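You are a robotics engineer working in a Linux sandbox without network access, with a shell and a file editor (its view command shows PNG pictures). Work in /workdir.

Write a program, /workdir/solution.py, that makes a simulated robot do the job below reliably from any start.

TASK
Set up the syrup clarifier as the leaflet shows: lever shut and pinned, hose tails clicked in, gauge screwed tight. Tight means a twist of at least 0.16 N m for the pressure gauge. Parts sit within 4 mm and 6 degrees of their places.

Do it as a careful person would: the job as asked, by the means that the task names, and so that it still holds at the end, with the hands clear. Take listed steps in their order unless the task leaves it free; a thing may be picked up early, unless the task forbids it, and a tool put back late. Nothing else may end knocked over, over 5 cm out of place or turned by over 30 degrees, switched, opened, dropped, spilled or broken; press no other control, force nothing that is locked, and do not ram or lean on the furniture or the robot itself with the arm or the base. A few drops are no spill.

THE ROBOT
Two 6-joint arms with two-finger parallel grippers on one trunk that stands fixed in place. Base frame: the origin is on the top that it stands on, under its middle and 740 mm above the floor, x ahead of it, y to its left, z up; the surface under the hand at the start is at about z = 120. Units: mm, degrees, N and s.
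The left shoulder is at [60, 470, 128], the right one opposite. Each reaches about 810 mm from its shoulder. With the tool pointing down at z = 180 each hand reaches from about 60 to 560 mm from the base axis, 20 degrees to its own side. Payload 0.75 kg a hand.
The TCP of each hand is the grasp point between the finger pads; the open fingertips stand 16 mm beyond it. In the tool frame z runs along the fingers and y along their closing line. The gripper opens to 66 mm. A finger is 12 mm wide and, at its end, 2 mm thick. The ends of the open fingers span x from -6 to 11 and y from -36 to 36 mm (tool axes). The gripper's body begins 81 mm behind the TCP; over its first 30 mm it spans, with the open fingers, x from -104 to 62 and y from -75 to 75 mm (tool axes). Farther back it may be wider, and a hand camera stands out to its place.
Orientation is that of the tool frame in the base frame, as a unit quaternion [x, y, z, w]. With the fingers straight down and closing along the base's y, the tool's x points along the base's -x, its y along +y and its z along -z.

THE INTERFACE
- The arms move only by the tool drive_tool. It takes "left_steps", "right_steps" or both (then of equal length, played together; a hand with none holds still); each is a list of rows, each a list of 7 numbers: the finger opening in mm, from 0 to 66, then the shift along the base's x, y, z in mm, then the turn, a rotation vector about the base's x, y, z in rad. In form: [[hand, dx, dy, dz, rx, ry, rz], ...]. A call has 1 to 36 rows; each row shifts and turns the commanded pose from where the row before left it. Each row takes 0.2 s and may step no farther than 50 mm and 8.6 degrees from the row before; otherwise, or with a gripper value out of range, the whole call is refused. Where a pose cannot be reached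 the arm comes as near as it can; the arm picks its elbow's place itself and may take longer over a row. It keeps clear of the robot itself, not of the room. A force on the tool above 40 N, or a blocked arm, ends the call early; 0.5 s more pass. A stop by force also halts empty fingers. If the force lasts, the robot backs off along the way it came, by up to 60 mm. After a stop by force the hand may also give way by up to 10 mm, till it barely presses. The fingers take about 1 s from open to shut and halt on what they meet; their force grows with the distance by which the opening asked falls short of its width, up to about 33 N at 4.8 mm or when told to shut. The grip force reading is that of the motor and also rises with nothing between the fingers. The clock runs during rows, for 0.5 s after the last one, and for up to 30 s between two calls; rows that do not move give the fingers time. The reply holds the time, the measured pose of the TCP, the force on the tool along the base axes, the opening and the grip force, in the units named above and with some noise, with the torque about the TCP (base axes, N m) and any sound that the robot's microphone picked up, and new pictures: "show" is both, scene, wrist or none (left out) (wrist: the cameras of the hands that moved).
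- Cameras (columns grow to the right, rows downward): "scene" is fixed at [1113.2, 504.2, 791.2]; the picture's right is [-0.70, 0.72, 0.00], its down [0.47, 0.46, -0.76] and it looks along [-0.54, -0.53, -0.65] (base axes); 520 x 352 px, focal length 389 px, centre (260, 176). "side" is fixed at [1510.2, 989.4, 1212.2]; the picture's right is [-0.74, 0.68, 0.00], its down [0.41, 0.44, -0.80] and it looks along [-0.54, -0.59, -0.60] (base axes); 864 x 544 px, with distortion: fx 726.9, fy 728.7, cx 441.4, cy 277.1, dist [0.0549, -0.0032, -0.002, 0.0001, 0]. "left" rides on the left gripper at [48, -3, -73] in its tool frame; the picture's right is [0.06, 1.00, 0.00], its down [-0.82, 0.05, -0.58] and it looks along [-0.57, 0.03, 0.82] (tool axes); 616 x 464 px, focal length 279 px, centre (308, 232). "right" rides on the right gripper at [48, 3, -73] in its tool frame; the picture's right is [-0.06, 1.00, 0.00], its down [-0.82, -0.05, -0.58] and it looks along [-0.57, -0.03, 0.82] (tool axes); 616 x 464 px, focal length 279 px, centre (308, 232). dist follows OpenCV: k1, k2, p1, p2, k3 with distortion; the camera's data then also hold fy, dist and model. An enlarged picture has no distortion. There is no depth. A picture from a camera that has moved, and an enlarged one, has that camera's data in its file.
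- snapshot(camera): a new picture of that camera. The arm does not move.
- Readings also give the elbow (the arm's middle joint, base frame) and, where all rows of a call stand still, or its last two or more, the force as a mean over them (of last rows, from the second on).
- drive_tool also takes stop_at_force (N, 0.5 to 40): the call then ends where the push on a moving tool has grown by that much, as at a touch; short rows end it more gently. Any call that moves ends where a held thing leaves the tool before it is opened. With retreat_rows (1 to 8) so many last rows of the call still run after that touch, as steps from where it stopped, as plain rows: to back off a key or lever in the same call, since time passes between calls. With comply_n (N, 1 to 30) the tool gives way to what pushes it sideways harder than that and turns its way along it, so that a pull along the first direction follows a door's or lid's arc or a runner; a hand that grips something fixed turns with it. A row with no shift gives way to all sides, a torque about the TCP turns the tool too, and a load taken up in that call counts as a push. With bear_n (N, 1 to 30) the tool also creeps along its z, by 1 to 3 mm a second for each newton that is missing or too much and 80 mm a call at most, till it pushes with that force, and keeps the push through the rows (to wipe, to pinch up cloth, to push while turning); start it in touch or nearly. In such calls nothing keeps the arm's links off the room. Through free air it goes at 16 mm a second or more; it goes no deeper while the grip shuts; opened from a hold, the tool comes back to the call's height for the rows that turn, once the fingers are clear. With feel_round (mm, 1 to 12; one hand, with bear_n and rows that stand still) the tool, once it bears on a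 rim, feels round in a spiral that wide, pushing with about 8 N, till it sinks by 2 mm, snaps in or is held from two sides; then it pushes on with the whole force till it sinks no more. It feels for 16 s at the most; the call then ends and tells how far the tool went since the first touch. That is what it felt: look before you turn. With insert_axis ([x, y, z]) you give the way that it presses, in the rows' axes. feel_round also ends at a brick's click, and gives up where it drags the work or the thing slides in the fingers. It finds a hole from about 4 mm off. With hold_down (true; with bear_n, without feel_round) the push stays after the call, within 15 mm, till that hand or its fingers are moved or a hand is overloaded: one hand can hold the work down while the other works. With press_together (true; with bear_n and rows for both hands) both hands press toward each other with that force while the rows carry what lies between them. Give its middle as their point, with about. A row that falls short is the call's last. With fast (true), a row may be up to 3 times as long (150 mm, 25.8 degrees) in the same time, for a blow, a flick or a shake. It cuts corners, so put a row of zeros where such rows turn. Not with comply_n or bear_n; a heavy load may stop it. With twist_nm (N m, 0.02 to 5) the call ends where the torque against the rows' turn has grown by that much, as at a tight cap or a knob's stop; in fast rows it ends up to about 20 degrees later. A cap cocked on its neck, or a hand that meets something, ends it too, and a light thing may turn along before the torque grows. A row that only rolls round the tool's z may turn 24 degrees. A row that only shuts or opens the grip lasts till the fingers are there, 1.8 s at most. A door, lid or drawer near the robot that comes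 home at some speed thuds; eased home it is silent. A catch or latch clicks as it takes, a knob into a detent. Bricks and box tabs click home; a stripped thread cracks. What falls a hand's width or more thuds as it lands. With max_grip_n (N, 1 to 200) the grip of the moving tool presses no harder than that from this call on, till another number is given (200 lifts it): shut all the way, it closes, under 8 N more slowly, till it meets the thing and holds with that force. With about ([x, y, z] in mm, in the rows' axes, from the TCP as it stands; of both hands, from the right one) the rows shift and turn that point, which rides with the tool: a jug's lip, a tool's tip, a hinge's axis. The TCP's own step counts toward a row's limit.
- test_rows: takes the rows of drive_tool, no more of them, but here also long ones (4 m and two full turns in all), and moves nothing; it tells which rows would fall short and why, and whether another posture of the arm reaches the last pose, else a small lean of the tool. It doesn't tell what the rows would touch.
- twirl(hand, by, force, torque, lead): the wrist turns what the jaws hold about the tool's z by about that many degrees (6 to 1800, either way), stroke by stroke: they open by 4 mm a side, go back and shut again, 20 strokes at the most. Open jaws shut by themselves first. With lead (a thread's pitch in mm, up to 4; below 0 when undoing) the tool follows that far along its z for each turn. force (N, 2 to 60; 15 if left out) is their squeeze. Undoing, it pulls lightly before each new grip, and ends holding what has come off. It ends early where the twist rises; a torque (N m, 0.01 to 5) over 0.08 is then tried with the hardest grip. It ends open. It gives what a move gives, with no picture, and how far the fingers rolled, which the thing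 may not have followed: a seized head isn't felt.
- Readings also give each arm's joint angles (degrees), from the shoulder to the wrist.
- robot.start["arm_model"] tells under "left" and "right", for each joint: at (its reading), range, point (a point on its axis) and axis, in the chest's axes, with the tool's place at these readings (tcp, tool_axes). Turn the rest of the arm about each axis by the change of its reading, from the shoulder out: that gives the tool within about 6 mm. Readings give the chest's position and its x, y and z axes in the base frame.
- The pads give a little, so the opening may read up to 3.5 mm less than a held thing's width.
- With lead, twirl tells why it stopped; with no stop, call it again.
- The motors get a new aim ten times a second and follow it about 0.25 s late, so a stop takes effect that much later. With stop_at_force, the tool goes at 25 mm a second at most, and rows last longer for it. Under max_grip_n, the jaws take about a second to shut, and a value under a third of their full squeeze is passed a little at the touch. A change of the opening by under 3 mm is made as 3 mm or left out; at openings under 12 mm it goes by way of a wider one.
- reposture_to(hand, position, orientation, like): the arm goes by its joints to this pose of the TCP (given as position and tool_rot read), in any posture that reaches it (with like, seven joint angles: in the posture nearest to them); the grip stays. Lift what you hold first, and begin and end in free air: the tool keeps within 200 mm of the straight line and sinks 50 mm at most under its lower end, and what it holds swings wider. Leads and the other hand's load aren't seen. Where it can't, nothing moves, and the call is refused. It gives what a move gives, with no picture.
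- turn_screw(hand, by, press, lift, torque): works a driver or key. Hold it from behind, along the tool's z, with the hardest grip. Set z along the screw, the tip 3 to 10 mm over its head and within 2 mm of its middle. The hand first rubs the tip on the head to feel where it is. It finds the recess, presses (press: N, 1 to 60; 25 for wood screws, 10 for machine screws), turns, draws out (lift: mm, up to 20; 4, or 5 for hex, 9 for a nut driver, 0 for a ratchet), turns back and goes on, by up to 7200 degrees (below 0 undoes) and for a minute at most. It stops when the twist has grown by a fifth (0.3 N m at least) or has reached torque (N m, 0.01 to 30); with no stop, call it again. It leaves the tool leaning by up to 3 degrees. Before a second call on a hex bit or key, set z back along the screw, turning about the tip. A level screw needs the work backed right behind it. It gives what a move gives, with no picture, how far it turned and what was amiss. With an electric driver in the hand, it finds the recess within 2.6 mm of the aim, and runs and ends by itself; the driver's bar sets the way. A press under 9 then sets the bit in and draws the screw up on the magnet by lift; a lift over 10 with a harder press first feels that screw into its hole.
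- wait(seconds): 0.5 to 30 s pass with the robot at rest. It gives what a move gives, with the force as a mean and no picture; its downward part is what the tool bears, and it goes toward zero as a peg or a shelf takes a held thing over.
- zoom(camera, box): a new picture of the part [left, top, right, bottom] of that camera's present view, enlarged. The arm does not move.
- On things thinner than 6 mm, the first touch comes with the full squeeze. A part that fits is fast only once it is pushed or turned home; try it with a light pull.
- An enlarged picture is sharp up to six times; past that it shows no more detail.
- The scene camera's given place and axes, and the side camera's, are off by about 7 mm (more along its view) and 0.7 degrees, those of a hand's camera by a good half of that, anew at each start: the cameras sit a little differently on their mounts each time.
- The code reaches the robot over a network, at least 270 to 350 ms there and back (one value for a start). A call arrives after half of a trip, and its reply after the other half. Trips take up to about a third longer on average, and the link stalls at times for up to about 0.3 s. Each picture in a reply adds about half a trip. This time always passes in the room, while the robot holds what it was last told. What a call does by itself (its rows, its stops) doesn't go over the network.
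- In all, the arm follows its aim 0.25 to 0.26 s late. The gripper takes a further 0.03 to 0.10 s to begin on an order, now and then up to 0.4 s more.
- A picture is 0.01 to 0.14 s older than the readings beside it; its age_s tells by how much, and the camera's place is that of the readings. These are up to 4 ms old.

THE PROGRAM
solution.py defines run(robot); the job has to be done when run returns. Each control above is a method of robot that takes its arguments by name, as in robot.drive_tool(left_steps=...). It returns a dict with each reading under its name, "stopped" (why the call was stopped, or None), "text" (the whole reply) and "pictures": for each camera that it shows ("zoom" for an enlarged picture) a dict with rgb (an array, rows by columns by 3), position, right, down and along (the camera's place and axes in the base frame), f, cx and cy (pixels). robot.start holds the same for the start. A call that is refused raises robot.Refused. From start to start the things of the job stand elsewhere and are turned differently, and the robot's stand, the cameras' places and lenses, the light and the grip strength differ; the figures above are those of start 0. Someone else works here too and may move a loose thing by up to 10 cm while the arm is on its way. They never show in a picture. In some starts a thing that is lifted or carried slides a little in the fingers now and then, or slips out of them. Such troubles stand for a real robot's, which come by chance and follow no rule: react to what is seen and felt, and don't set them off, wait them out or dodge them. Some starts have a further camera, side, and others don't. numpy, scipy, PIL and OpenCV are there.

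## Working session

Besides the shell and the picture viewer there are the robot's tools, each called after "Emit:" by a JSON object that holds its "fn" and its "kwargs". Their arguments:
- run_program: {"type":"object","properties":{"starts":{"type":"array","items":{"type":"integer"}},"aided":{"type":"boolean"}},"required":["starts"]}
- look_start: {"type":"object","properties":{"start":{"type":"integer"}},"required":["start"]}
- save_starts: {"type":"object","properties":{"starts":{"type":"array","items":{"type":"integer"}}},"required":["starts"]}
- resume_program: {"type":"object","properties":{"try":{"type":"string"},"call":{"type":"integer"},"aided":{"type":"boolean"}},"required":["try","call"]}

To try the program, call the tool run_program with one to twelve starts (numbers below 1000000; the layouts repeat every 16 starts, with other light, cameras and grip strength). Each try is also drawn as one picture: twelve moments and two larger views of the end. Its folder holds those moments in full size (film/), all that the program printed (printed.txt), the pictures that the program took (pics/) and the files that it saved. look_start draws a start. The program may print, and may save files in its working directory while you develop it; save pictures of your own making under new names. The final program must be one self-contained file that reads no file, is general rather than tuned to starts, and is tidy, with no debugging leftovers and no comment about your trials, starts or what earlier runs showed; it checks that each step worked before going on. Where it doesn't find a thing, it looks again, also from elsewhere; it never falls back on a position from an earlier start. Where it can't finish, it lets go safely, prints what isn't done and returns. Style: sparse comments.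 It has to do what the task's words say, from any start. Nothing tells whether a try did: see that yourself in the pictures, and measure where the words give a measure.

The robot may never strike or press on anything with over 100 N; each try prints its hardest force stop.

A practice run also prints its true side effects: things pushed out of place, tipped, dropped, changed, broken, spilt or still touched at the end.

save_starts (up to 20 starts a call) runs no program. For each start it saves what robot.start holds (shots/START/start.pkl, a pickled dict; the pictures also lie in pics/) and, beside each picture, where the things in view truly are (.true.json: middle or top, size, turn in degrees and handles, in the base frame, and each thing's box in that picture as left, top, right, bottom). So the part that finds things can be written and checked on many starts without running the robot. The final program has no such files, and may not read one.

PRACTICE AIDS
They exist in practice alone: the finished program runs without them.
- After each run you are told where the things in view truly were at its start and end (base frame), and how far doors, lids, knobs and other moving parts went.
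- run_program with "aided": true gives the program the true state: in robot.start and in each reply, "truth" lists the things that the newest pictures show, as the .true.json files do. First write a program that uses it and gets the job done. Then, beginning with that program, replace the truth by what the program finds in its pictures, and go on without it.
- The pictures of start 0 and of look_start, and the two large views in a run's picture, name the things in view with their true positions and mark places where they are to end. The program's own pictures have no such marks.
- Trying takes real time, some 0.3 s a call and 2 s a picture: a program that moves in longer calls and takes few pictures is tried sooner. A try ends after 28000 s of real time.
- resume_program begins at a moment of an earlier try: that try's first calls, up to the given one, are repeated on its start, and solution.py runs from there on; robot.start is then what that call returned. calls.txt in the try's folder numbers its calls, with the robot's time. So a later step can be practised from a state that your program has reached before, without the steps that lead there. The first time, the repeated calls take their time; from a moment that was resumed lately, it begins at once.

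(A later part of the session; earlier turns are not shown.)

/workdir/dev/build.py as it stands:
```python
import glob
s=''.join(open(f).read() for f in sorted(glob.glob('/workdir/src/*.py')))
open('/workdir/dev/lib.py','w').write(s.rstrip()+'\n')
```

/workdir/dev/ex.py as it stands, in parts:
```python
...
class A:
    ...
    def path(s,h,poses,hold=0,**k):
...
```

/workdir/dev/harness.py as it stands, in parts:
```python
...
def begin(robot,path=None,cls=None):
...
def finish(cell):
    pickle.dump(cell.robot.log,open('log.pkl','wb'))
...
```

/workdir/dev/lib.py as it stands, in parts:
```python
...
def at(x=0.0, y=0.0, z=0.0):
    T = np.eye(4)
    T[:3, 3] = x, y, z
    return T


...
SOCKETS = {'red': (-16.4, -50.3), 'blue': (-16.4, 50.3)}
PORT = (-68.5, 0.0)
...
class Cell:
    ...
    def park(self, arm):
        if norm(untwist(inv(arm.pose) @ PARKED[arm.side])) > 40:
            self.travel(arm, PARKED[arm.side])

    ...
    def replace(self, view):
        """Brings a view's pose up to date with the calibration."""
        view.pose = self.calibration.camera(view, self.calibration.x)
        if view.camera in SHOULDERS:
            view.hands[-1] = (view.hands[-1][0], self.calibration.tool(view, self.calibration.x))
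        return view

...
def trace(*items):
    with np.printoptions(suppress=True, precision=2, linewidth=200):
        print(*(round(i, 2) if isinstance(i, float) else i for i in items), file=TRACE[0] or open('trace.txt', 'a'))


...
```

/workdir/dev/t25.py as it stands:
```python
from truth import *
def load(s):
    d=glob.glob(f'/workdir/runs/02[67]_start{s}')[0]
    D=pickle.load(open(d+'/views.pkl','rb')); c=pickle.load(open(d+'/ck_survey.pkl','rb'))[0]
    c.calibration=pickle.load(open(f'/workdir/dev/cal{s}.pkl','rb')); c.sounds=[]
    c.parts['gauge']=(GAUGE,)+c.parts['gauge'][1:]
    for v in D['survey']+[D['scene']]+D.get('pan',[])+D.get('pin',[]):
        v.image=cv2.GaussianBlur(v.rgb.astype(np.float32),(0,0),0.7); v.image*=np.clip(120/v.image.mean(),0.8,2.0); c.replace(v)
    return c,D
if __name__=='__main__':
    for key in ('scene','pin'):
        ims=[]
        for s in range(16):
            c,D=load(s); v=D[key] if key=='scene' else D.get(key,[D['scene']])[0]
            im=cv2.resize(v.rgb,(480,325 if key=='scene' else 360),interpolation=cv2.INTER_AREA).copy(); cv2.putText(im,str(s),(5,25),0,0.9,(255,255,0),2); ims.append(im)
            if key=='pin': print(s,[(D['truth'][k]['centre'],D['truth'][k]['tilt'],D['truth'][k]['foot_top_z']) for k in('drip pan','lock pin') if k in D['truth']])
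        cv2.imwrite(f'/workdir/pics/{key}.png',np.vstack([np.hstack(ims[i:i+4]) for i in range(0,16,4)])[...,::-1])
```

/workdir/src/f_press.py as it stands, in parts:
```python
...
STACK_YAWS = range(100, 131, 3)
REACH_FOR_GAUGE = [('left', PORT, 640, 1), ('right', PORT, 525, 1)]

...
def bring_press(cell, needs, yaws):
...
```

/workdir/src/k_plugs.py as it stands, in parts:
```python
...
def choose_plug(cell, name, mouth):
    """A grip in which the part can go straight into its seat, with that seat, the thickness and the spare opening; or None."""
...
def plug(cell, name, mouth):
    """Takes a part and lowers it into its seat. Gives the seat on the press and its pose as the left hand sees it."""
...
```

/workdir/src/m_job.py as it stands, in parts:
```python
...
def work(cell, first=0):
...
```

```bash
cd /workdir; cat src/h_plates.py src/j_lever.py src/m_job.py src/z_trace.py dev/harness.py
```

```text
# ---------------------------------------------------------------- the plates

CAM_FACE = 86.7


def plate_grips(tab):
    return [(tilt / 70, at(0, tab - 4, 8.5) @ leaning(-90, tilt) @ at(-3.5, 0, -16)) for tilt in np.arange(15, 63, 2.5)]


def hung(cell, x, z=0.0):
    """A plate's pose so high above its place at x; higher up it leans toward the right arm, which eases the reach."""
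    lean = np.interp(z, (26, 88, 120), (0, 8, 14))
    return cell.frame('press') @ at(x, max(0, z - 95), 101) @ rx(-lean) @ at(z=PRESS_TOP + z - 101)


def hanging(cell):
    """The plates in the press, from the head on."""
    names = [name for name, (shape, carrier, _) in cell.parts.items() if carrier == 'press' and shape in PLATES.values()]
    return sorted(names, key=lambda name: cell.parts[name][2][0, 3])


def close_up(cell):
    """Notes that the plates in the press are now face to face. Gives the length of the stack."""
    filled = 0
    for name in hanging(cell):
        half = cell.parts[name][0].high[0]
        cell.put(name, 'press', hung(cell, filled + half))
        filled += 2 * half
    return filled


def watch_stack(cell):
    P = cell.frame('press')
    avoid = [(Shape([box(-40, 130, -80, 200, 100, 420)], 20), P)]
    cell.watch(cell.left, apply(P, [(50, -50, 250), (50, 50, 250), (50, 0, 150), (0, 0, 135)]), 290, P[:3, :3] @ (-1, 0, -0.6), avoid)


def entry_for(cell, half):
    """Where a plate can go down behind the others, and where these end."""
    end = max([0] + [cell.parts[n][2][0, 3] + cell.parts[n][0].high[0] for n in hanging(cell)])
    return min(end + half + 12, (end + CAM_FACE) / 2), end


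def shove(cell, name, z):
    """Pushes the stack up to the head with the plate in the hand."""
    arm = cell.right
    X = hung(cell, close_up(cell) + cell.parts[name][0].high[0], z)
    arm.move(tool_for(cell, name, X), 3)
    trim, arm.trim = arm.trim, arm.trim + arm.lead(-3 * X[:3, 0])
    cell.drive({arm: [arm.aim] * 2})
    trace('  shoved', untwist(inv(X) @ cell.where(name)), arm.force)
    arm.trim = trim
    arm.move(tool_for(cell, name, X @ at(3)), 3)


def hang_plate(cell, name):
    """Lowers the plate in the right hand between the rails, closes up the stack with it, and hangs it as near as the fingers allow."""
    arm, half = cell.right, cell.parts[name][0].high[0]
    go = lambda x, z, step: arm.move(tool_for(cell, name, hung(cell, x, z)), step)
    cell.travel(arm, tool_for(cell, name, hung(cell, entry_for(cell, half)[0], 135)))
    for _ in range(3):
        x, end = entry_for(cell, half)
        view = cell.look('left', 'press')
        expect(cell, name, [view], spread_of(0.7, 2, 2, 3, 0.5, 0.5))
        shot(f'{name}a{cell.robot.n}', view, cell.things())
        go(x, 126, 5)
        arm.settle(tool_for(cell, name, hung(cell, x, 126)), apply(cell.parts[name][2], (0, 0, -100)), 1.2, 2)
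        if lower(cell, arm, [hung(cell, x, z) for z in (95, 88, 57, 26)], 14) < 7:
            if hanging(cell):
                shove(cell, name, 26)
            obstacles, x = cell.obstacles(arm), close_up(cell) + half + 0.5
            places = sorted(itertools.product(np.arange(x, CAM_FACE - half - 3), (1, 4, 7)), key=lambda p: p[0] + 2 * p[1])
            free = lambda x, z: clearance(cell.hand(2 * half + 3), tool_for(cell, name, hung(cell, x, z)), obstacles, 1) > 0
            x, z = next((p for p in places if free(*p)), places[-1])
            go(x, 26, 4)
            short = lower(cell, arm, [hung(cell, x, z - 2)], 8)
            trace('hung', name, x, z, short, untwist(inv(hung(cell, x)) @ cell.where(name)))
            if short < 6:
                return let_go(cell, arm, 2 * half + 5, 'press', hung(cell, x))
        arm.trim = np.zeros(6)
        for z in (88, 95, 135):
            go(x, z, 10)
    raise Trouble(f'the {name} does not go between the rails')


def choose_plate(cell, kind):
    """The next plate of that kind, and a grip on it; one that has left the rack comes first."""
    half, tab, _ = PLATE_KINDS[kind]
    names = [n for n, (_, carrier, _) in cell.parts.items() if n.startswith(kind) and carrier != 'press']
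    name, x = names[-1 if kind == 'pad' else 0], entry_for(cell, half)[0]
    if cell.parts[name][1] != 'rack':
        seek_plate(cell, name)
    route = [at(z=115) @ cell.where(name)] + [hung(cell, x, z) for z in (135, 95, 57, 30)]
    found = plan(cell, cell.right, name, plate_grips(tab), lambda G: [(0, route)], 2 * half + 6, 0.5)
    if not found:
        raise Trouble(f'the right hand finds no grip on the {name}')
    return name, found[0]


def seek_plate(cell, name):
    last, slot = cell.where(name), cell.frame('rack') @ rack_slot(int(name[-1]))
    cell.put(name, 'lost')
    for T in (last, slot):
        cell.watch(cell.right, apply(T, [(0, 0, 0), (0, 0, 20)]), 240, (0.3, 0.3, -1))
        view = cell.picture('right')
        cell.put(name, None, T)
        shot(f'seek{name}{cell.robot.n}', view, cell.things(), 1)
        if cell.refit(name, [view], spread_of(6, 4, 4, 4, 4, 4), wide=True) > 0.5:
            return
        cell.put(name, 'lost')
    raise Trouble(f'the {name} is not to be found')


def stack_plates(cell):
    arm = cell.right
    watch_stack(cell)
    for kind in STACK[len(hanging(cell)):]:
        name, G = choose_plate(cell, kind)
        take(cell, arm, name, G, 2 * PLATE_KINDS[kind][0])
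        arm.move(at(z=100) @ forward('right', arm.aim), 16)
        hang_plate(cell, name)
        view = cell.look('left', 'press')
        expect(cell, name, [view], spread_of(2, 1.5, 0.7, 0.5, 1.5, 1))
        shot(f'{name}b{cell.robot.n}', view, cell.things())
        X = inv(hung(cell, 0)) @ cell.where(name)
        if X[2, 3] > 3 or tilt_of(X) > 7:
            cell.put(name, None)
            raise Trouble(f'the {name} does not hang on the rails')
    cell.park(arm)


# ---------------------------------------------------------------- the lever


def lever_at(cell, angle):
    return cell.frame('press') @ at(*PIVOT) @ rz(angle)


def see_lever(cell):
    """The lever's angle, as the left hand's camera finds it."""
    for direction in ((0.2, -0.2, -1), (0.6, -0.1, -1)):
        marks = apply(cell.frame('press'), [(105, 0, 139), (105, -70, 139), (170, 0, 139)])
        cell.watch(cell.left, marks, 210, direction)
        view = cell.look('left', 'press')
        red, top = colour_score(view.image, 'red'), [(x, y, 139) for x in range(0, 70, 5) for y in (-7, 0, 7)]
        redness = lambda a: cv2.remap(red, view.project(apply(lever_at(cell, a), top))[None].astype(np.float32), None, cv2.INTER_LINEAR).mean()
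        cell.put('lever', 'press', lever_at(cell, max(np.arange(LEVER_SHUT - 3, LEVER_OPEN + 3), key=redness)))
        if cell.observe(view, 'press') and cell.refit('lever', [view], spread_of(0.4, 0.4, 0.4, 0.05, 0.05, 4)) > 0.4:
            angle = yaw_of(cell.parts['lever'][2])
            cell.put('lever', 'press', lever_at(cell, angle))
            shot(f'lever{angle:.0f}', view, cell.things(), 1)
            return angle
    raise Trouble('the lever is not to be seen')


KNOB_GRIPS = [(tilt / 150, at(KNOB, 0, 156) @ leaning(azimuth, tilt, roll) @ at(z=-4))
              for tilt in range(5, 76, 10) for azimuth in range(0, 360, 15) for roll in (0, 180)]
RESTS = {'left': [(130, -30, 127.8), (130, -41, 127.8)], 'right': [(-16, 0, 129.4), (-16, 20, 129.4), (-45, 0, 129.4)]}


def choose_rest(cell, arm, hands):
    """The pose in which the shut fingers best hold the press down, clear of the other hand's poses, or None."""
    P, obstacles, options = cell.frame('press'), cell.things(), []
    for point, aside, tilt, roll in itertools.product(RESTS[arm.side], range(-60, 61, 20), range(0, 46, 5), (0, 45, -45, 90, -90)):
        point = apply(P, point) + (0, 0, 5 * np.sin(np.radians(tilt)))
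        T = at(*point) @ leaning(arm.radial(point) + aside, tilt, roll) @ at(-3.5, 0, -16)
        effort = max(strain(arm.side, at(z=z) @ T) for z in (0, 40))
        if effort < 0.9:
            options.append((effort + tilt / 40 + abs(aside) / 200 + abs(roll) / 400, inv(P) @ T))
    free = lambda T: cell.room(arm, T, hands, 0, 15) >= 15 and cell.room(arm, at(z=8) @ T, obstacles, 0, 4) >= 4
    return next((B for _, B in sorted(options, key=lambda o: o[0]) if free(P @ B) and free(at(z=40) @ P @ B)), None)


def choose_swing(cell, arm, helper, angle, end):
    arc = [lever_at(cell, a) for a in np.linspace(angle, end, 5)]
    for G, _ in itertools.islice(plans(cell, arm, 'lever', KNOB_GRIPS, lambda G: [(0, arc)], 36, 2.5), 4):
        B = choose_rest(cell, helper, [(cell.hand(22), X @ G) for X in arc[::2]])
        if B is not None:
            return G, B
    raise Trouble(f'the {arm.side} hand finds no grip on the lever')


def swing_lever(cell, arm, helper, angle, end, stride, most):
    """One hand holds the press down; the other turns the lever, pushing harder where it sticks."""
    cell.park(helper)
    G, B = choose_swing(cell, arm, helper, angle, end)
    trace('rest', B[:3, 3], B[:3, 2])
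    cell.travel(arm, cell.where('lever') @ G @ at(z=-45), 44)
    arm.move(cell.where('lever') @ G, 7)
    arm.grip(0)
    cell.travel(helper, at(z=40) @ cell.frame('press') @ B, 0)
    helper.move(at(z=-3) @ cell.frame('press') @ B, 7)
    knob, force, held = apply(inv(G), (KNOB, 0, 156)), 0, helper.joints
    while arm.width > 15 and force <= most and angle > end + 4:
        target = max(angle - stride, end)
        push = -force * lever_at(cell, (angle + target) / 2)[:3, 1]
        arm.trim, helper.trim = arm.lead(push, knob), helper.lead(-0.4 * push - (0, 0, min(16 + force, 28)))
        cell.drive({helper: [held] * 2})
        stopped = cell.drive({arm: [inverse(arm.side, lever_at(cell, a) @ G) for a in np.linspace(angle, target, 5)[1:]]})
        last, angle = angle, bearing(apply(inv(lever_at(cell, 0)) @ arm.pose, knob))
        trace('lever', target, angle, force, 'F', arm.force @ lever_at(cell, angle)[:3, :3], helper.force @ lever_at(cell, angle)[:3, :3], apply(inv(lever_at(cell, angle)) @ arm.pose, knob), helper.pose[:3, 3] - forward(helper.side, held)[:3, 3], arm.width)
        if stopped or norm(helper.pose[:3, 3] - forward(helper.side, held)[:3, 3]) > 12:
            break
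        force = force + 3 if last - angle < 4 else max(0, force + min(0, angle - target - 2))
    cell.relax(arm, helper)
    cell.put('lever', 'press', lever_at(cell, angle))
    helper.move(at(z=45) @ helper.pose)
    cell.park(helper)
    let_go(cell, arm, 44)
    cell.park(cell.right)


def shut_lever(cell):
    for attempt in range(5):
        angle = see_lever(cell)
        trace('lever at', angle, place_of(cell.frame('press')))
        if angle < LEVER_SHUT + 2.2:
            return close_up(cell)
        if angle > LEVER_OPEN - 6:
            swing_lever(cell, cell.right, cell.left, angle, angle - 18, 2, 30)
        else:
            swing_lever(cell, cell.left, cell.right, angle, LEVER_SHUT - 7, 12, 3 + 3 * attempt)
    raise Trouble('the lever does not shut')


# ---------------------------------------------------------------- the job


def clear_table(cell):
    """Finds the pin so as not to knock it away, and takes the pan out of the press's way."""
    if cell.parts['pin'][1] == 'lost':
        with contextlib.suppress(Trouble):
            seek(cell, 'pin')
    stage_pan(cell)


def place_press(cell):
    way = press_way(cell, best_place(cell, REACH_FOR_STACK, STACK_YAWS))
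    lane = Shape([box(-110, 190, -100, 90, -30, 150), box(-20, 170, -270, -100, -30, 150)], 10)
    for _ in range(3):
        if cell.parts['pin'][1] is None and any(lane.distance(apply(inv(press_at(*p)) @ cell.where('pin'), [(0, 0, 0)])) < 20 for p in way[::3]):
            seek(cell, 'pin')
            stage_small(cell, 'pin')
    cell.park(cell.left)
    bring_press(cell, REACH_FOR_STACK, STACK_YAWS)


def put_down(cell, arm):
    """Gets rid of what the hand holds: a plate goes back into the rack, other parts onto the free table."""
    name = arm.load
    if arm is cell.right:
        slot = cell.frame('rack') @ rack_slot(int(name[-1]))
        routes, carrier = [[at(z=125) @ slot, slot]], 'rack'
    else:
        routes, carrier = [route for _, route in (pan_places(cell) if name == 'pan' else lying_places(cell, name))], None
    obstacles = cell.obstacles(arm)

    def trouble(route):
        T = tool_for(cell, name, route[-1])
        return max(0.5, strain(arm.side, T)) - min(0, clearance(cell.hand(arm.width + 8), T, obstacles, 1))

    above, Y = min(routes, key=trouble)
    cell.travel(arm, tool_for(cell, name, above))
    lower(cell, arm, [at(z=-1) @ Y], 8)
    let_go(cell, arm, arm.width + 10, carrier, Y)


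def withdraw(cell):
    """Frees both hands and takes them out of the way."""
    arms = sorted((cell.left, cell.right), key=lambda arm: bool(arm.load))
    for arm in arms:
        with contextlib.suppress(Trouble, cell.robot.Refused):
            cell.relax(arm)
            if arm.load:
                arm.move(at(z=max(30, 265 - cell.where(arm.load)[2, 3]) if arm is cell.right else 35) @ arm.pose)
                put_down(cell, arm)
            elif cell.room(arm, arm.pose, cell.obstacles(arm), arm.width) < 15:
                let_go(cell, arm, min(66, arm.width + 10))
        with contextlib.suppress(Trouble, cell.robot.Refused):
            cell.park(arm)


STEPS = [('finding the press, the rack and the tray', Cell.survey, 3),
         ('clearing the table', clear_table, 5),
         ('bringing the press within reach', place_press, 4),
         ('sliding the drip pan in', slide_pan, 6),
         ('hanging the plates', stack_plates, 8),
         ('shutting the lever', shut_lever, 3),
         ('pinning the lever', fit_pin, 6),
         ('clicking the red tail in', lambda cell: fit_tail(cell, 'red'), 6),
         ('clicking the blue tail in', lambda cell: fit_tail(cell, 'blue'), 6),
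         ('setting the gauge in', fit_gauge, 6),
         ('screwing the gauge tight', tighten_gauge, 3)]


def attempt(cell, what, step, tries):
    for again in range(tries):
        try:
            for name in REGIONS if again and step is not Cell.survey else ():
                cell.relocate(name)
            step(cell)
            return True
        except (Trouble, cell.robot.Refused) as trouble:
            print(f'While {what}: {trouble}.')
            trace('TROUBLE', what, trouble, cell.robot.n)
            withdraw(cell)
    return False


def work(cell, first=0):
    for i, (what, step, tries) in list(enumerate(STEPS))[first:]:
        if not attempt(cell, what, step, tries):
            print('Not done:', '; '.join(what for what, _, _ in STEPS[i:]))
            return
        trace('DONE', i, what, cell.robot.n, cell.readings['t'])
        CHECKPOINT[0](cell, str(i))
    withdraw(cell)


TRACE = [None]
CHECKPOINT = [None]


def trace(*items):
    with np.printoptions(suppress=True, precision=2, linewidth=200):
        print(*(round(i, 2) if isinstance(i, float) else i for i in items), file=TRACE[0] or open('trace.txt', 'a'))


def shot(name, view, items, k=1.5):
    im = cv2.resize(view.rgb, None, fx=k, fy=k, interpolation=cv2.INTER_CUBIC)
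    for j, (m, T) in enumerate(items):
        i, u, n = view.outline(m, T, items[:j] + items[j + 1:])
        for a, b in zip(u, n):
            a = (a + .5) * k - .5
            t = np.array([b[1], -b[0]]) * 0.8
            cv2.line(im, tuple(((a - t) * 16).astype(int)), tuple(((a + t) * 16).astype(int)), (255, 0, 255), 1, cv2.LINE_AA, 4)
    cv2.imwrite(name.replace(' ', '_') + '.png', im[..., ::-1])
import pickle, copy, traceback, time, os
import lib
from lib import *
class Spy:
    """Counts calls, logs them, and remembers the last truth."""
    def __init__(s,robot,n=0):
        s._r=robot; s.start=robot.start; s.Refused=robot.Refused; s.n=n; s.log=[]; s.cell=None; s.truth={}; s.verbose=False; s.pics=[]
    def __getattr__(s,name):
        f=getattr(s._r,name)
        def g(**k):
            r=f(**k); s.n+=1
            for t in r.get('truth',[]) or []: s.truth[t['name']]=t
            c=s.cell
            if r.get('stopped') or s.verbose: trace('   call',s.n,name,{a:b for a,b in k.items() if 'steps' not in a},r['text'][:600].replace('\n',' | ') if s.verbose else r['stopped'])
            for l in r['text'].split('\n'):
                if (':' not in l and name not in('zoom','snapshot')) or 'sound' in l or 'heard' in l or 'slip' in l or 'slid' in l: trace('   call',s.n,'SAYS',l)
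            if c and 't' in r:
                s.log.append(dict(n=s.n,name=name,k={a:b for a,b in k.items() if 'steps' not in a},sides=[h for h in SHOULDERS if h+'_steps' in k],r={a:b for a,b in r.items() if a not in('pictures','truth')},
                   **{h:dict(cmd=getattr(c,h).command.copy(),play=getattr(c,h).play.copy(),aim=getattr(c,h).aim.copy(),trim=getattr(c,h).trim.copy()) for h in SHOULDERS}))
            return r
        return g
def save(cell,name):
    r=cell.robot; sh=cell.shapes; cell.robot=None; cell.shapes={}
    pickle.dump((cell,r.n,r.start),open(f'ck_{name}.pkl','wb')); cell.robot=r; cell.shapes=sh
    trace('CHECKPOINT',name,'call',r.n,'t',cell.readings['t'])
def begin(robot,path=None,cls=None):
    cls=cls or getattr(lib,'Job',Cell)
    if path:
        cell,n,start=pickle.load(open(path,'rb')); spy=Spy(robot,n); spy.start=start; cell.robot=spy; cell.__class__=cls; cell.sounds=[]
        for a in (cell.left,cell.right): a.adrift=getattr(a,'adrift',False); a.held=getattr(a,'held',0)
        for k,(sh,c,T) in cell.parts.items():
            new={'press':PRESS,'rack':RACK,'tray':TRAY,'lever':LEVER,'gauge':GAUGE,'leaflet':LEAFLET,'pin':PIN,'pan':getattr(lib,'PAN',None),**TAILS}.get(k) or PLATES[k.split()[0]]
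            cell.parts[k]=(new,c,T)
    else:
        spy=Spy(robot); cell=cls(spy)
    spy.cell=cell; lib.CHECKPOINT[0]=save
    old=cell.picture
    return cell
def finish(cell):
    pickle.dump(cell.robot.log,open('log.pkl','wb'))
def overlay(view,items,k=2,col=(255,0,255)):
    im=cv2.resize(view.rgb,None,fx=k,fy=k,interpolation=cv2.INTER_CUBIC)
    for j,(m,T) in enumerate(items):
        i,u,n=view.outline(m,T,items[:j]+items[j+1:])
        for a,b in zip(u,n):
            a=(a+.5)*k-.5; t=np.array([b[1],-b[0]])*1.2
            cv2.line(im,tuple(((a-t)*16).astype(int)),tuple(((a+t)*16).astype(int)),col,1,cv2.LINE_AA,4)
    return im
def shot(name,view,items,k=1.5):
    cv2.imwrite(name+'.png',overlay(view,items,k)[...,::-1])
```

```bash
cd /workdir; cat src/k_plugs.py; cat dev/t42.py; cat dev/t38.py | head -60
```

```text
# ---------------------------------------------------------------- pin, tails and gauge


def round_grips(height, depth, tilts, spins=range(0, 360, 10), best=25):
    """Grips across a part's axis, with the fingers' ends so deep beyond it."""
    return [(abs(tilt - best) / 100 + roll / 900, at(z=height) @ leaning(spin, tilt, roll) @ at(-3.5, 0, depth - 16))
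            for tilt in tilts for spin in spins for roll in (0, 180)]


def holds_on(name, tilts, best):
    """The ways to hold a small part, best first: grips, thickness and spare opening."""
    if name == 'gauge':
        return [(round_grips(DIAL + 3, 9, tilts, (0, 180), best), 20, 10), (round_grips(DIAL, 6, tilts, (90, 270), best), 41.8, 10)]
    thick = 16.2 if name == 'pin' else 19
    return [(round_grips(8.5, depth, tilts, best=best), thick, spare) for depth, spare in ((4, 10), (2, 6))]


def seat_routes(cell, mouth):
    """For a grip, the ways of the part down into a mouth on the press, turned to suit the left arm."""
    S = cell.frame('press') @ mouth

    def routes(G):
        for aside in range(-45, 46, 15):
            Y = S @ rz(cell.left.radial(S[:3, 3]) + aside - bearing((S @ G)[:3, 2]))
            yield abs(aside) / 120, [at(z=45) @ Y, Y]
    return routes


def sight(cell, name, seat):
    """Looks at a part and its seat with both hands' cameras. Gives the seat's pose as the left hand sees it."""
    P, shape, others, views, presses = cell.frame('press'), cell.whole('press'), cell.things('press'), [], []
    middle = (apply(P @ seat, (0, 0, -8)) + apply(cell.where(name), cell.parts[name][0].middle)) / 2
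    for camera in SHOULDERS:
        view, spread = cell.picture(camera, middle, 60), spread_of(1.5, 1.5, 1.5, 0.15, 0.15, 0.15)
        U, _, share = fit(shape, P, [view], spread, others, (12, 8, 5, 3, 2.5))
        if share < 0.5:
            U, _, share = best_fit(shape, [U] + align(shape, P, view, 4 * spread, others), [view], 4 * spread, others)
        trace('   seat', camera, share, untwist(inv(P) @ U))
        if share > 0.35:
            presses.append(U)
            shift = presses[0] @ inv(U)
            view.pose, view.hands = shift @ view.pose, [(hand, shift @ T) for hand, T in view.hands]
            views.append(view)
    if not views:
        raise Trouble('the press is not where it was')
    try:
        expect(cell, name, views, spread_of(2, 2, 2, 3, 3, 3))
    finally:
        for view in views:
            shot(f'{name}{cell.robot.n}{view.camera}', view, cell.things(), 1)
    return presses[0] @ seat


def lower_into(cell, name, seat):
    """Brings the part in the left hand down into its seat. Gives the seat's pose as that hand sees it."""
    arm, length = cell.left, -cell.parts[name][0].low[2]
    above = lambda S, z: tool_for(cell, name, S @ at(z=length + z))
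    cell.travel(arm, above(cell.frame('press') @ seat, 25))
    cell.look('right', 'press')
    for _ in range(3):
        arm.move(above(cell.frame('press') @ seat, 9), 5)
        S = sight(cell, name, seat)
        for height in (4, 2.5, 2, 2, 2):
            arm.move(above(S, height), 3)
            arm.settle(above(S, height), apply(cell.parts[name][2], (0, 0, -length)), within=0.5, tries=3)
            S = sight(cell, name, seat)
            tip = apply(inv(S) @ cell.where(name), (0, 0, -length))
            trace('  tip', tip, tilt_of(inv(S) @ cell.where(name)))
            if norm(tip[:2]) < 0.6 and height < 4:
                break
        short = lower(cell, arm, [S @ at(z=max(0, length - 14) - 2)], 3)
        if short < 7:
            return S
        arm.trim = np.zeros(6)
    raise Trouble(f'the {name} does not go into its seat')


def press_home(cell, name, S, forces):
    """Pushes the part down its seat, ever harder. Gives whether it clicked."""
    arm, cell.sounds = cell.left, []
    arm.move(tool_for(cell, name, S), 2)
    trim = arm.trim.copy()
    for force in forces:
        arm.trim = trim + arm.lead(np.array([0, 0, -force]), cell.parts[name][2][:3, 3])
        stopped = cell.drive({arm: [arm.aim] * 2})
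        trace('  push', force, untwist(inv(S) @ cell.where(name)), arm.force, cell.sounds)
        if stopped or cell.sounds:
            break
    return bool(cell.sounds)


def watch_seat(cell, G, seat):
    T = cell.frame('press') @ seat
    across = rz(cell.left.radial(T[:3, 3]) + 90)[:3, 0] - (0, 0, 0.6)
    avoid = [(cell.hand(30), at(z=z) @ T @ G) for z in (0, 40, 80)]
    cell.watch(cell.right, apply(T, [(0, 0, 0), (0, 0, 10), (0, 0, 20)]), 220, across, avoid)


def roll_out(cell, name):
    """Two fingertips on top of a part that lies against something draw it a little way into the open."""
    arm, X, radius = cell.left, cell.where(name), cell.parts[name][0].high[0]
    middle, across = apply(X, head_of(cell.parts[name][0])[1]), rz(bearing(X[:3, 2]) + 90)[:3, 0]
    room = lambda v: min(shape.distance(apply(inv(T), [middle + v]))[0] for shape, T in cell.things(name))
    shift = at(*max((8 * across, -8 * across), key=room))
    grips = round_grips(head_of(cell.parts[name][0])[1][2], -0.67 * radius, range(40, 141, 10), best=90)
    found = plan(cell, arm, name, [(cost + 6 * (X @ G)[2, 2], G) for cost, G in grips], lambda G: [(0, [shift @ X])], 1.5 * radius, 0.5)
    if not found:
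        raise Trouble(f'the left hand finds no grip on the {name}')
    T = approach(cell, arm, name, found[0], 1.5 * radius)
    for goal in (at(z=-2.5) @ T, at(z=-2.5) @ shift @ T, at(z=5) @ shift @ T):
        arm.move(goal, 2)
        trace('   roll', arm.pose[:3, 3] - T[:3, 3], arm.force)
    arm.move(shift @ T @ at(z=-45))
    cell.put(name, None, shift @ X)


def lying_places(cell, name):
    """Routes that lay a small part down near the left arm, its tip pointing away from it, best first."""
    spins = (90, 270) if name == 'gauge' else range(0, 360, 15)
    stances = [rz(yaw) @ at(z=cell.parts[name][0].high[1]) @ ry(-90) @ rz(spin) for yaw in (-30, 0, 30) for spin in spins]

    def cost(Y):
        return abs(norm(Y[:2, 3] - SHOULDERS['left'][:2]) - 480) / 200 + max(0, 160 - norm(Y[:3, 3] - cell.where('pan')[:3, 3])) / 100

    return sorted(((cost(route[-1]), route) for route in resting_places(cell, name, stances)), key=lambda r: r[0])[:144]


def stage_small(cell, name):
    """Lays a small part down where it is easy to take; one that is too hemmed in is only given more room."""
    routes = lying_places(cell, name)
    if not any(set_aside(cell, name, grips, routes, *sizes) for grips, *sizes in holds_on(name, range(40, 141, 10), 90)):
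        roll_out(cell, name)


def choose_plug(cell, name, mouth):
    """A grip in which the part can go straight into its seat, with that seat, the thickness and the spare opening; or None."""
    for grips, thick, spare in holds_on(name, range(10, 81, 10), 25)[:None if name == 'gauge' else 1]:
        found = plan(cell, cell.left, name, grips, seat_routes(cell, mouth), thick + spare, 0.5)
        if found:
            return found[0], inv(cell.frame('press')) @ found[1][-1], thick, spare
    return None


def plug(cell, name, mouth):
    """Takes a part and lowers it into its seat. Gives the seat on the press and its pose as the left hand sees it."""
    cell.park(cell.right)
    for _ in range(5):
        if cell.parts[name][1] not in ('tray', 'press'):
            seek(cell, name)
        found = choose_plug(cell, name, mouth)
        if found:
            G, seat, thick, spare = found
            watch_seat(cell, G, seat)
            take(cell, cell.left, name, G, thick, spare)
            return seat, lower_into(cell, name, seat)
        stage_small(cell, name)
    raise Trouble(f'the left hand finds no grip on the {name}')


def release(cell, name, seat, proud):
    """Lets go of a seated part, and makes sure that it stands no more than so proud."""
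    cell.relax(cell.left)
    let_go(cell, cell.left, cell.left.width + 13, 'press', cell.frame('press') @ seat)
    X = inv(sight(cell, name, seat)) @ cell.where(name)
    trace('seated', name, untwist(X))
    cell.put(name, 'press', cell.frame('press') @ seat @ X)
    if X[2, 3] > proud or norm(X[:2, 3]) > 3 or tilt_of(X) > 6:
        raise Trouble(f'the {name} is not home')
    cell.put(name, 'press', cell.frame('press') @ seat @ at(z=max(0, X[2, 3])) @ rz(yaw_of(X)))


def fit_pin(cell):
    seat, S = plug(cell, 'pin', at(*apply(cell.parts['lever'][2], (36.2, 0, 139))))
    lower(cell, cell.left, [S], 3)
    press_home(cell, 'pin', S, (4, 8))
    release(cell, 'pin', seat, 1.5)


def fit_tail(cell, colour):
    seat, S = plug(cell, colour, at(*SOCKETS[colour], 142))
    clicked = press_home(cell, colour, S, range(6, 42, 5))
    trace('clicked', clicked)
    release(cell, colour, seat, 1.5 if clicked else 0.5)


def fit_gauge(cell):
    mouth = at(*PORT, 139.7)
    cell.park(cell.right)
    if cell.parts['gauge'][1] == 'tray' and not choose_plug(cell, 'gauge', mouth):
        bring_press(cell, REACH_FOR_GAUGE, range(70, 131, 3))
    seat, S = plug(cell, 'gauge', mouth)
    press_home(cell, 'gauge', S, (3, 6))
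    release(cell, 'gauge', seat, 4)


def choose_sweep(cell):
    """The right hand's poses on the gauge, by their azimuth on the press, with the range through which it can turn clockwise."""
    obstacles, azimuths, options = cell.obstacles(cell.right, 'gauge'), np.arange(360, -360, -10), []
    for tilt, roll in itertools.product(range(10, 56, 5), (0, 180)):
        def pose(a, tilt=tilt, roll=roll):
            return cell.frame('press') @ at(*PORT, 140.7 + DIAL) @ leaning(a, tilt, roll) @ at(z=-2)

        efforts = np.array([max(strain('right', pose(a) @ at(z=z)) for z in (0, -40)) for a in azimuths[:36]] * 2)
        options += [(efforts[i:i + 10].max() + tilt / 60, pose, azimuths[i]) for i in range(36) if efforts[i:i + 10].max() < 1]
    for _, pose, first in sorted(options, key=lambda o: o[0]):
        if all(cell.room(cell.right, pose(a), obstacles, 58, 4) > 3 for a in range(first, first - 91, -15)):
            return pose, first, first - 90
    raise Trouble('the right hand finds no grip on the gauge')


def stroke(cell, pose, azimuth, end):
    """Shuts on the gauge, turns it on clockwise and opens. Gives whether it has come up tight."""
    arm, torque, tight = cell.right, 0, False
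    felt = lambda: azimuth + yaw_of(arm.pose @ inv(pose(azimuth)))
    if arm.grip(0) < 15:
        arm.grip(58)
        raise Trouble('the fingers missed the gauge')
    start = felt()
    while azimuth > end and not tight:
        way = np.linspace(azimuth, max(end, azimuth - (1.5 if torque > 0.18 else 15)), 4)[1:]
        stopped = cell.drive({arm: [inverse('right', pose(a)) for a in way]})
        azimuth, torque = way[-1], cell.readings['right_moment'][2]
        tight = torque > 0.42 and felt() - azimuth > 1
        trace('   turn', azimuth, felt(), np.array(cell.readings['right_moment']), arm.force, arm.width, cell.sounds)
        if stopped:
            break
    cell.put('gauge', 'press', cell.where('gauge') @ rz(felt() - start))
    if torque > 0.18:
        cell.relax(arm)
    arm.grip(58)
    return tight


def tighten_gauge(cell):
    arm, tight = cell.right, False
    cell.park(cell.left)
    pose, first, end = choose_sweep(cell)
    square = lambda: first - (first + 5 - yaw_of(cell.parts['gauge'][2])) % 90 + 5
    for _ in range(8):
        cell.travel(arm, pose(square()) @ at(z=-45), 58)
        expect(cell, 'gauge', [cell.look('right', 'press')], spread_of(0.5, 0.5, 1.5, 1, 1, 5))
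        X = cell.parts['gauge'][2]
        trace('gauge', untwist(inv(at(*PORT, 139.7)) @ X), tight)
        if tight and X[2, 3] < 139.7 + 1.3:
            return cell.park(arm)
        cell.put('gauge', 'press', cell.frame('press') @ at(*PORT, X[2, 3]) @ rz(yaw_of(X)))
        arm.move(pose(square()), 7)
        arm.settle(pose(square()), (0, 0, 0), within=1.0, tries=2)
        for turn_no in range(4):
            if turn_no:
                cell.drive({arm: [inverse('right', pose(a)) for a in np.linspace(end, square(), 13)[1:]]})
            tight = stroke(cell, pose, square(), end)
            if tight:
                break
        let_go(cell, arm, 58)
    raise Trouble('the gauge does not come up tight')


from t38 import *
for s in map(int,sys.argv[1:]):
    c,D=ready(s); c.parts['tray']=(TRAY,'tray',at()); c.shapes={}; out=[place_of(c.frame('press')).round()]
    c.put('lever','press',lever_at(c,30))
    for arm,helper,a,b in ((c.right,c.left,30,12),(c.left,c.right,16,-97)):
        try: G,B=choose_swing(c,arm,helper,a,b); out.append(f'{180-tilt_of(G):.0f}/{180-tilt_of(B):.0f}')
        except Trouble as e: out.append('NOLEVER')
    c.put('lever','press',lever_at(c,-90))
    c.put('pin',None,lying_places(c,'pin')[0][1][-1])
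    for name,mouth in (('pin',at(*PIN_HOLE,139)),('red',at(*SOCKETS['red'],142)),('blue',at(*SOCKETS['blue'],142)),('gauge',at(*PORT,139.7))):
        lib.TRACE[0]=io.StringIO(); f=choose_plug(c,name,mouth)
        if not f and name=='gauge':
            goal=best_place(c,REACH_FOR_GAUGE,range(70,131,3)); way=press_way(c,goal); out.append(f'MOVE {goal}')
            try: h,n=choose_handles(c,way); out.append(f'{n}/{len(way)} {[g[:3,3].round() for g,_ in h.values()]}')
            except Trouble: out.append('NOHOLD')
            c.calibration.loosen('press',0,0,press_at(*goal)); f=choose_plug(c,name,mouth)
        out.append(name+' '+(lib.TRACE[0].getvalue().split('plan '+name)[-1].split()[0]+f' {180-tilt_of(f[0]):.0f}' if f else 'NONE'))
        c.put(name,'press',c.frame('press')@mouth)
    try: pose,a,b=choose_sweep(c); out.append(f'sweep {180-tilt_of(pose(a)):.0f} {max(strain("right",pose(x)) for x in range(b,a+1,10)):.1f}')
    except Trouble: out.append('NOSWEEP')
    print(s,*out,sep=' | ',flush=True)
from t25 import *
import io
def ready(s):
    c,D=load(s); lib.TRACE[0]=io.StringIO(); c.sounds=[]
    for a in (c.left,c.right):
        T=PARKED[a.side]; c.readings[a.side+'_position']=T[:3,3]; c.readings[a.side+'_tool_rot']=Rotation.from_matrix(T[:3,:3]).as_quat(); a.halt(); a.load=None; a.opening=66
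    c.parts['pin']=(PIN,None,pickle.load(open(f'/workdir/dev/pin{s}.pkl','rb'))); c.parts['pan']=(PAN,'press',PAN_HOME)
    for i,kind in enumerate(RACKED): c.parts[f'{kind} {i}']=(PLATES[kind],'rack',rack_slot(i))
    goal=best_place(c,REACH_FOR_STACK,range(100,131,3)); c.calibration.loosen('press',0,0,press_at(*goal))
    for kind in STACK:
        name=[n for n,(_,k,_) in c.parts.items() if n.startswith(kind) and k=='rack'][-1 if kind=='pad' else 0]
        c.put(name,'press',hung(c,close_up(c)+PLATE_KINDS[kind][0]))
    c.put('lever','press',lever_at(c,-90))
    return c,D
if __name__=='__main__':
  for s in map(int,sys.argv[1:]):
    c,D=ready(s); X=c.where('pin'); t=time.time()
    U=inv(c.frame('tray'))@X
    f=plan(c,c.left,'pin',PIN_GRIPS,seat_routes(c,at(*PIN_HOLE,139)),24,0.5)
    print(s,'in tray',apply(U,(0,0,8.5)).round(),'axis',U[:3,2].round(1),'vs radial',round(wrap(bearing(-X[:3,2])-c.left.radial(X[:3,3]))),'err',(apply(X,(0,0,-3))-D['truth']['lock pin']['centre']).round(),lib.TRACE[0].getvalue().split('plan pin')[-1][:40] if f else 'NONE',round(time.time()-t,1),flush=True)
```

```bash
cd /workdir; python3 - <<'E'
import re
p='src/k_plugs.py'; s=open(p).read()
s=s.replace("""        found = choose_plug(cell, name, mouth)
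        if found:
            G, seat""","""        if cell.parts[name][1] == 'tray' and not choose_plug(cell, name, mouth):
            bring_press(cell, REACH_FOR_PLUGS, PLUG_YAWS)
        found = choose_plug(cell, name, mouth)
        if found:
            G, seat""")
s=s.replace("""    mouth = at(*PORT, 139.7)
    cell.park(cell.right)
    if cell.parts['gauge'][1] == 'tray' and not choose_plug(cell, 'gauge', mouth):
        bring_press(cell, REACH_FOR_GAUGE, range(70, 131, 3))
    seat, S = plug(cell, 'gauge', mouth)
""","""    seat, S = plug(cell, 'gauge', at(*PORT, 139.7))
""")
open(p,'w').write(s)
p='src/f_press.py'; s=open(p).read()
s=s.replace("REACH_FOR_GAUGE = [('left', PORT, 640, 1), ('right', PORT, 525, 1)]","REACH_FOR_PLUGS = [('left', PORT, 640, 1), ('right', PORT, 525, 1), ('left', SOCKETS['red'], 640, 1)]\nPLUG_YAWS = range(70, 131, 3)")
open(p,'w').write(s)
p='dev/t42.py'; s=open(p).read()
s=s.replace("if not f and name=='gauge':","if not f and name!='pin':").replace("REACH_FOR_GAUGE","REACH_FOR_PLUGS")
open(p,'w').write(s)
E
python3 dev/build.py; cd dev; (python3 t42.py 3 & python3 t42.py 7; wait)
```

```text
7 | [502. -10. 118.] | 65/25 | 35/30 | pin 0.6 50 | red 0.98 50 | blue 0.54 50 | MOVE [448.   5.  73.] | 15/15 [array([138.,  42., 110.]), array([-74.,   0., 120.])] | gauge 0.26 50 | sweep 20 0.0
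3 | [496. -43. 121.] | 45/40 | 35/25 | pin 0.6 60 | MOVE [436. -37.  73.] | 17/17 [array([138.,  42., 110.]), array([-74.,   0., 120.])] | red 0.67 50 | blue 0.15 40 | gauge 0.7 60 | sweep 10 0.0
```

```bash
cd /workdir; python3 - <<'E'
p='src/m_job.py'; s=open(p).read()
s=s.replace("""        except (Trouble, cell.robot.Refused) as trouble:
            print(f'While {what}: {trouble}.')
            trace('TROUBLE', what, trouble, cell.robot.n)
""","""        except Exception as trouble:
            print(f'While {what}: {trouble}.')
            trace('TROUBLE', what, repr(trouble), cell.robot.n, '' if isinstance(trouble, Trouble) else __import__('traceback').format_exc())
""")
open(p,'w').write(s)
E
python3 dev/build.py
cat > solution.py <<'E'
import sys; sys.path.insert(0,'/workdir/dev')
from harness import *
def run(robot):
    c=begin(robot)
    try: work(c)
    finally: finish(c)
E
df -h /workdir | tail -1; free -g | head -2
```

```text
/dev/vda        252G  3.1G   79G   4% /
               total        used        free      shared  buff/cache   available
Mem:               3           0           3           0           0           3
```

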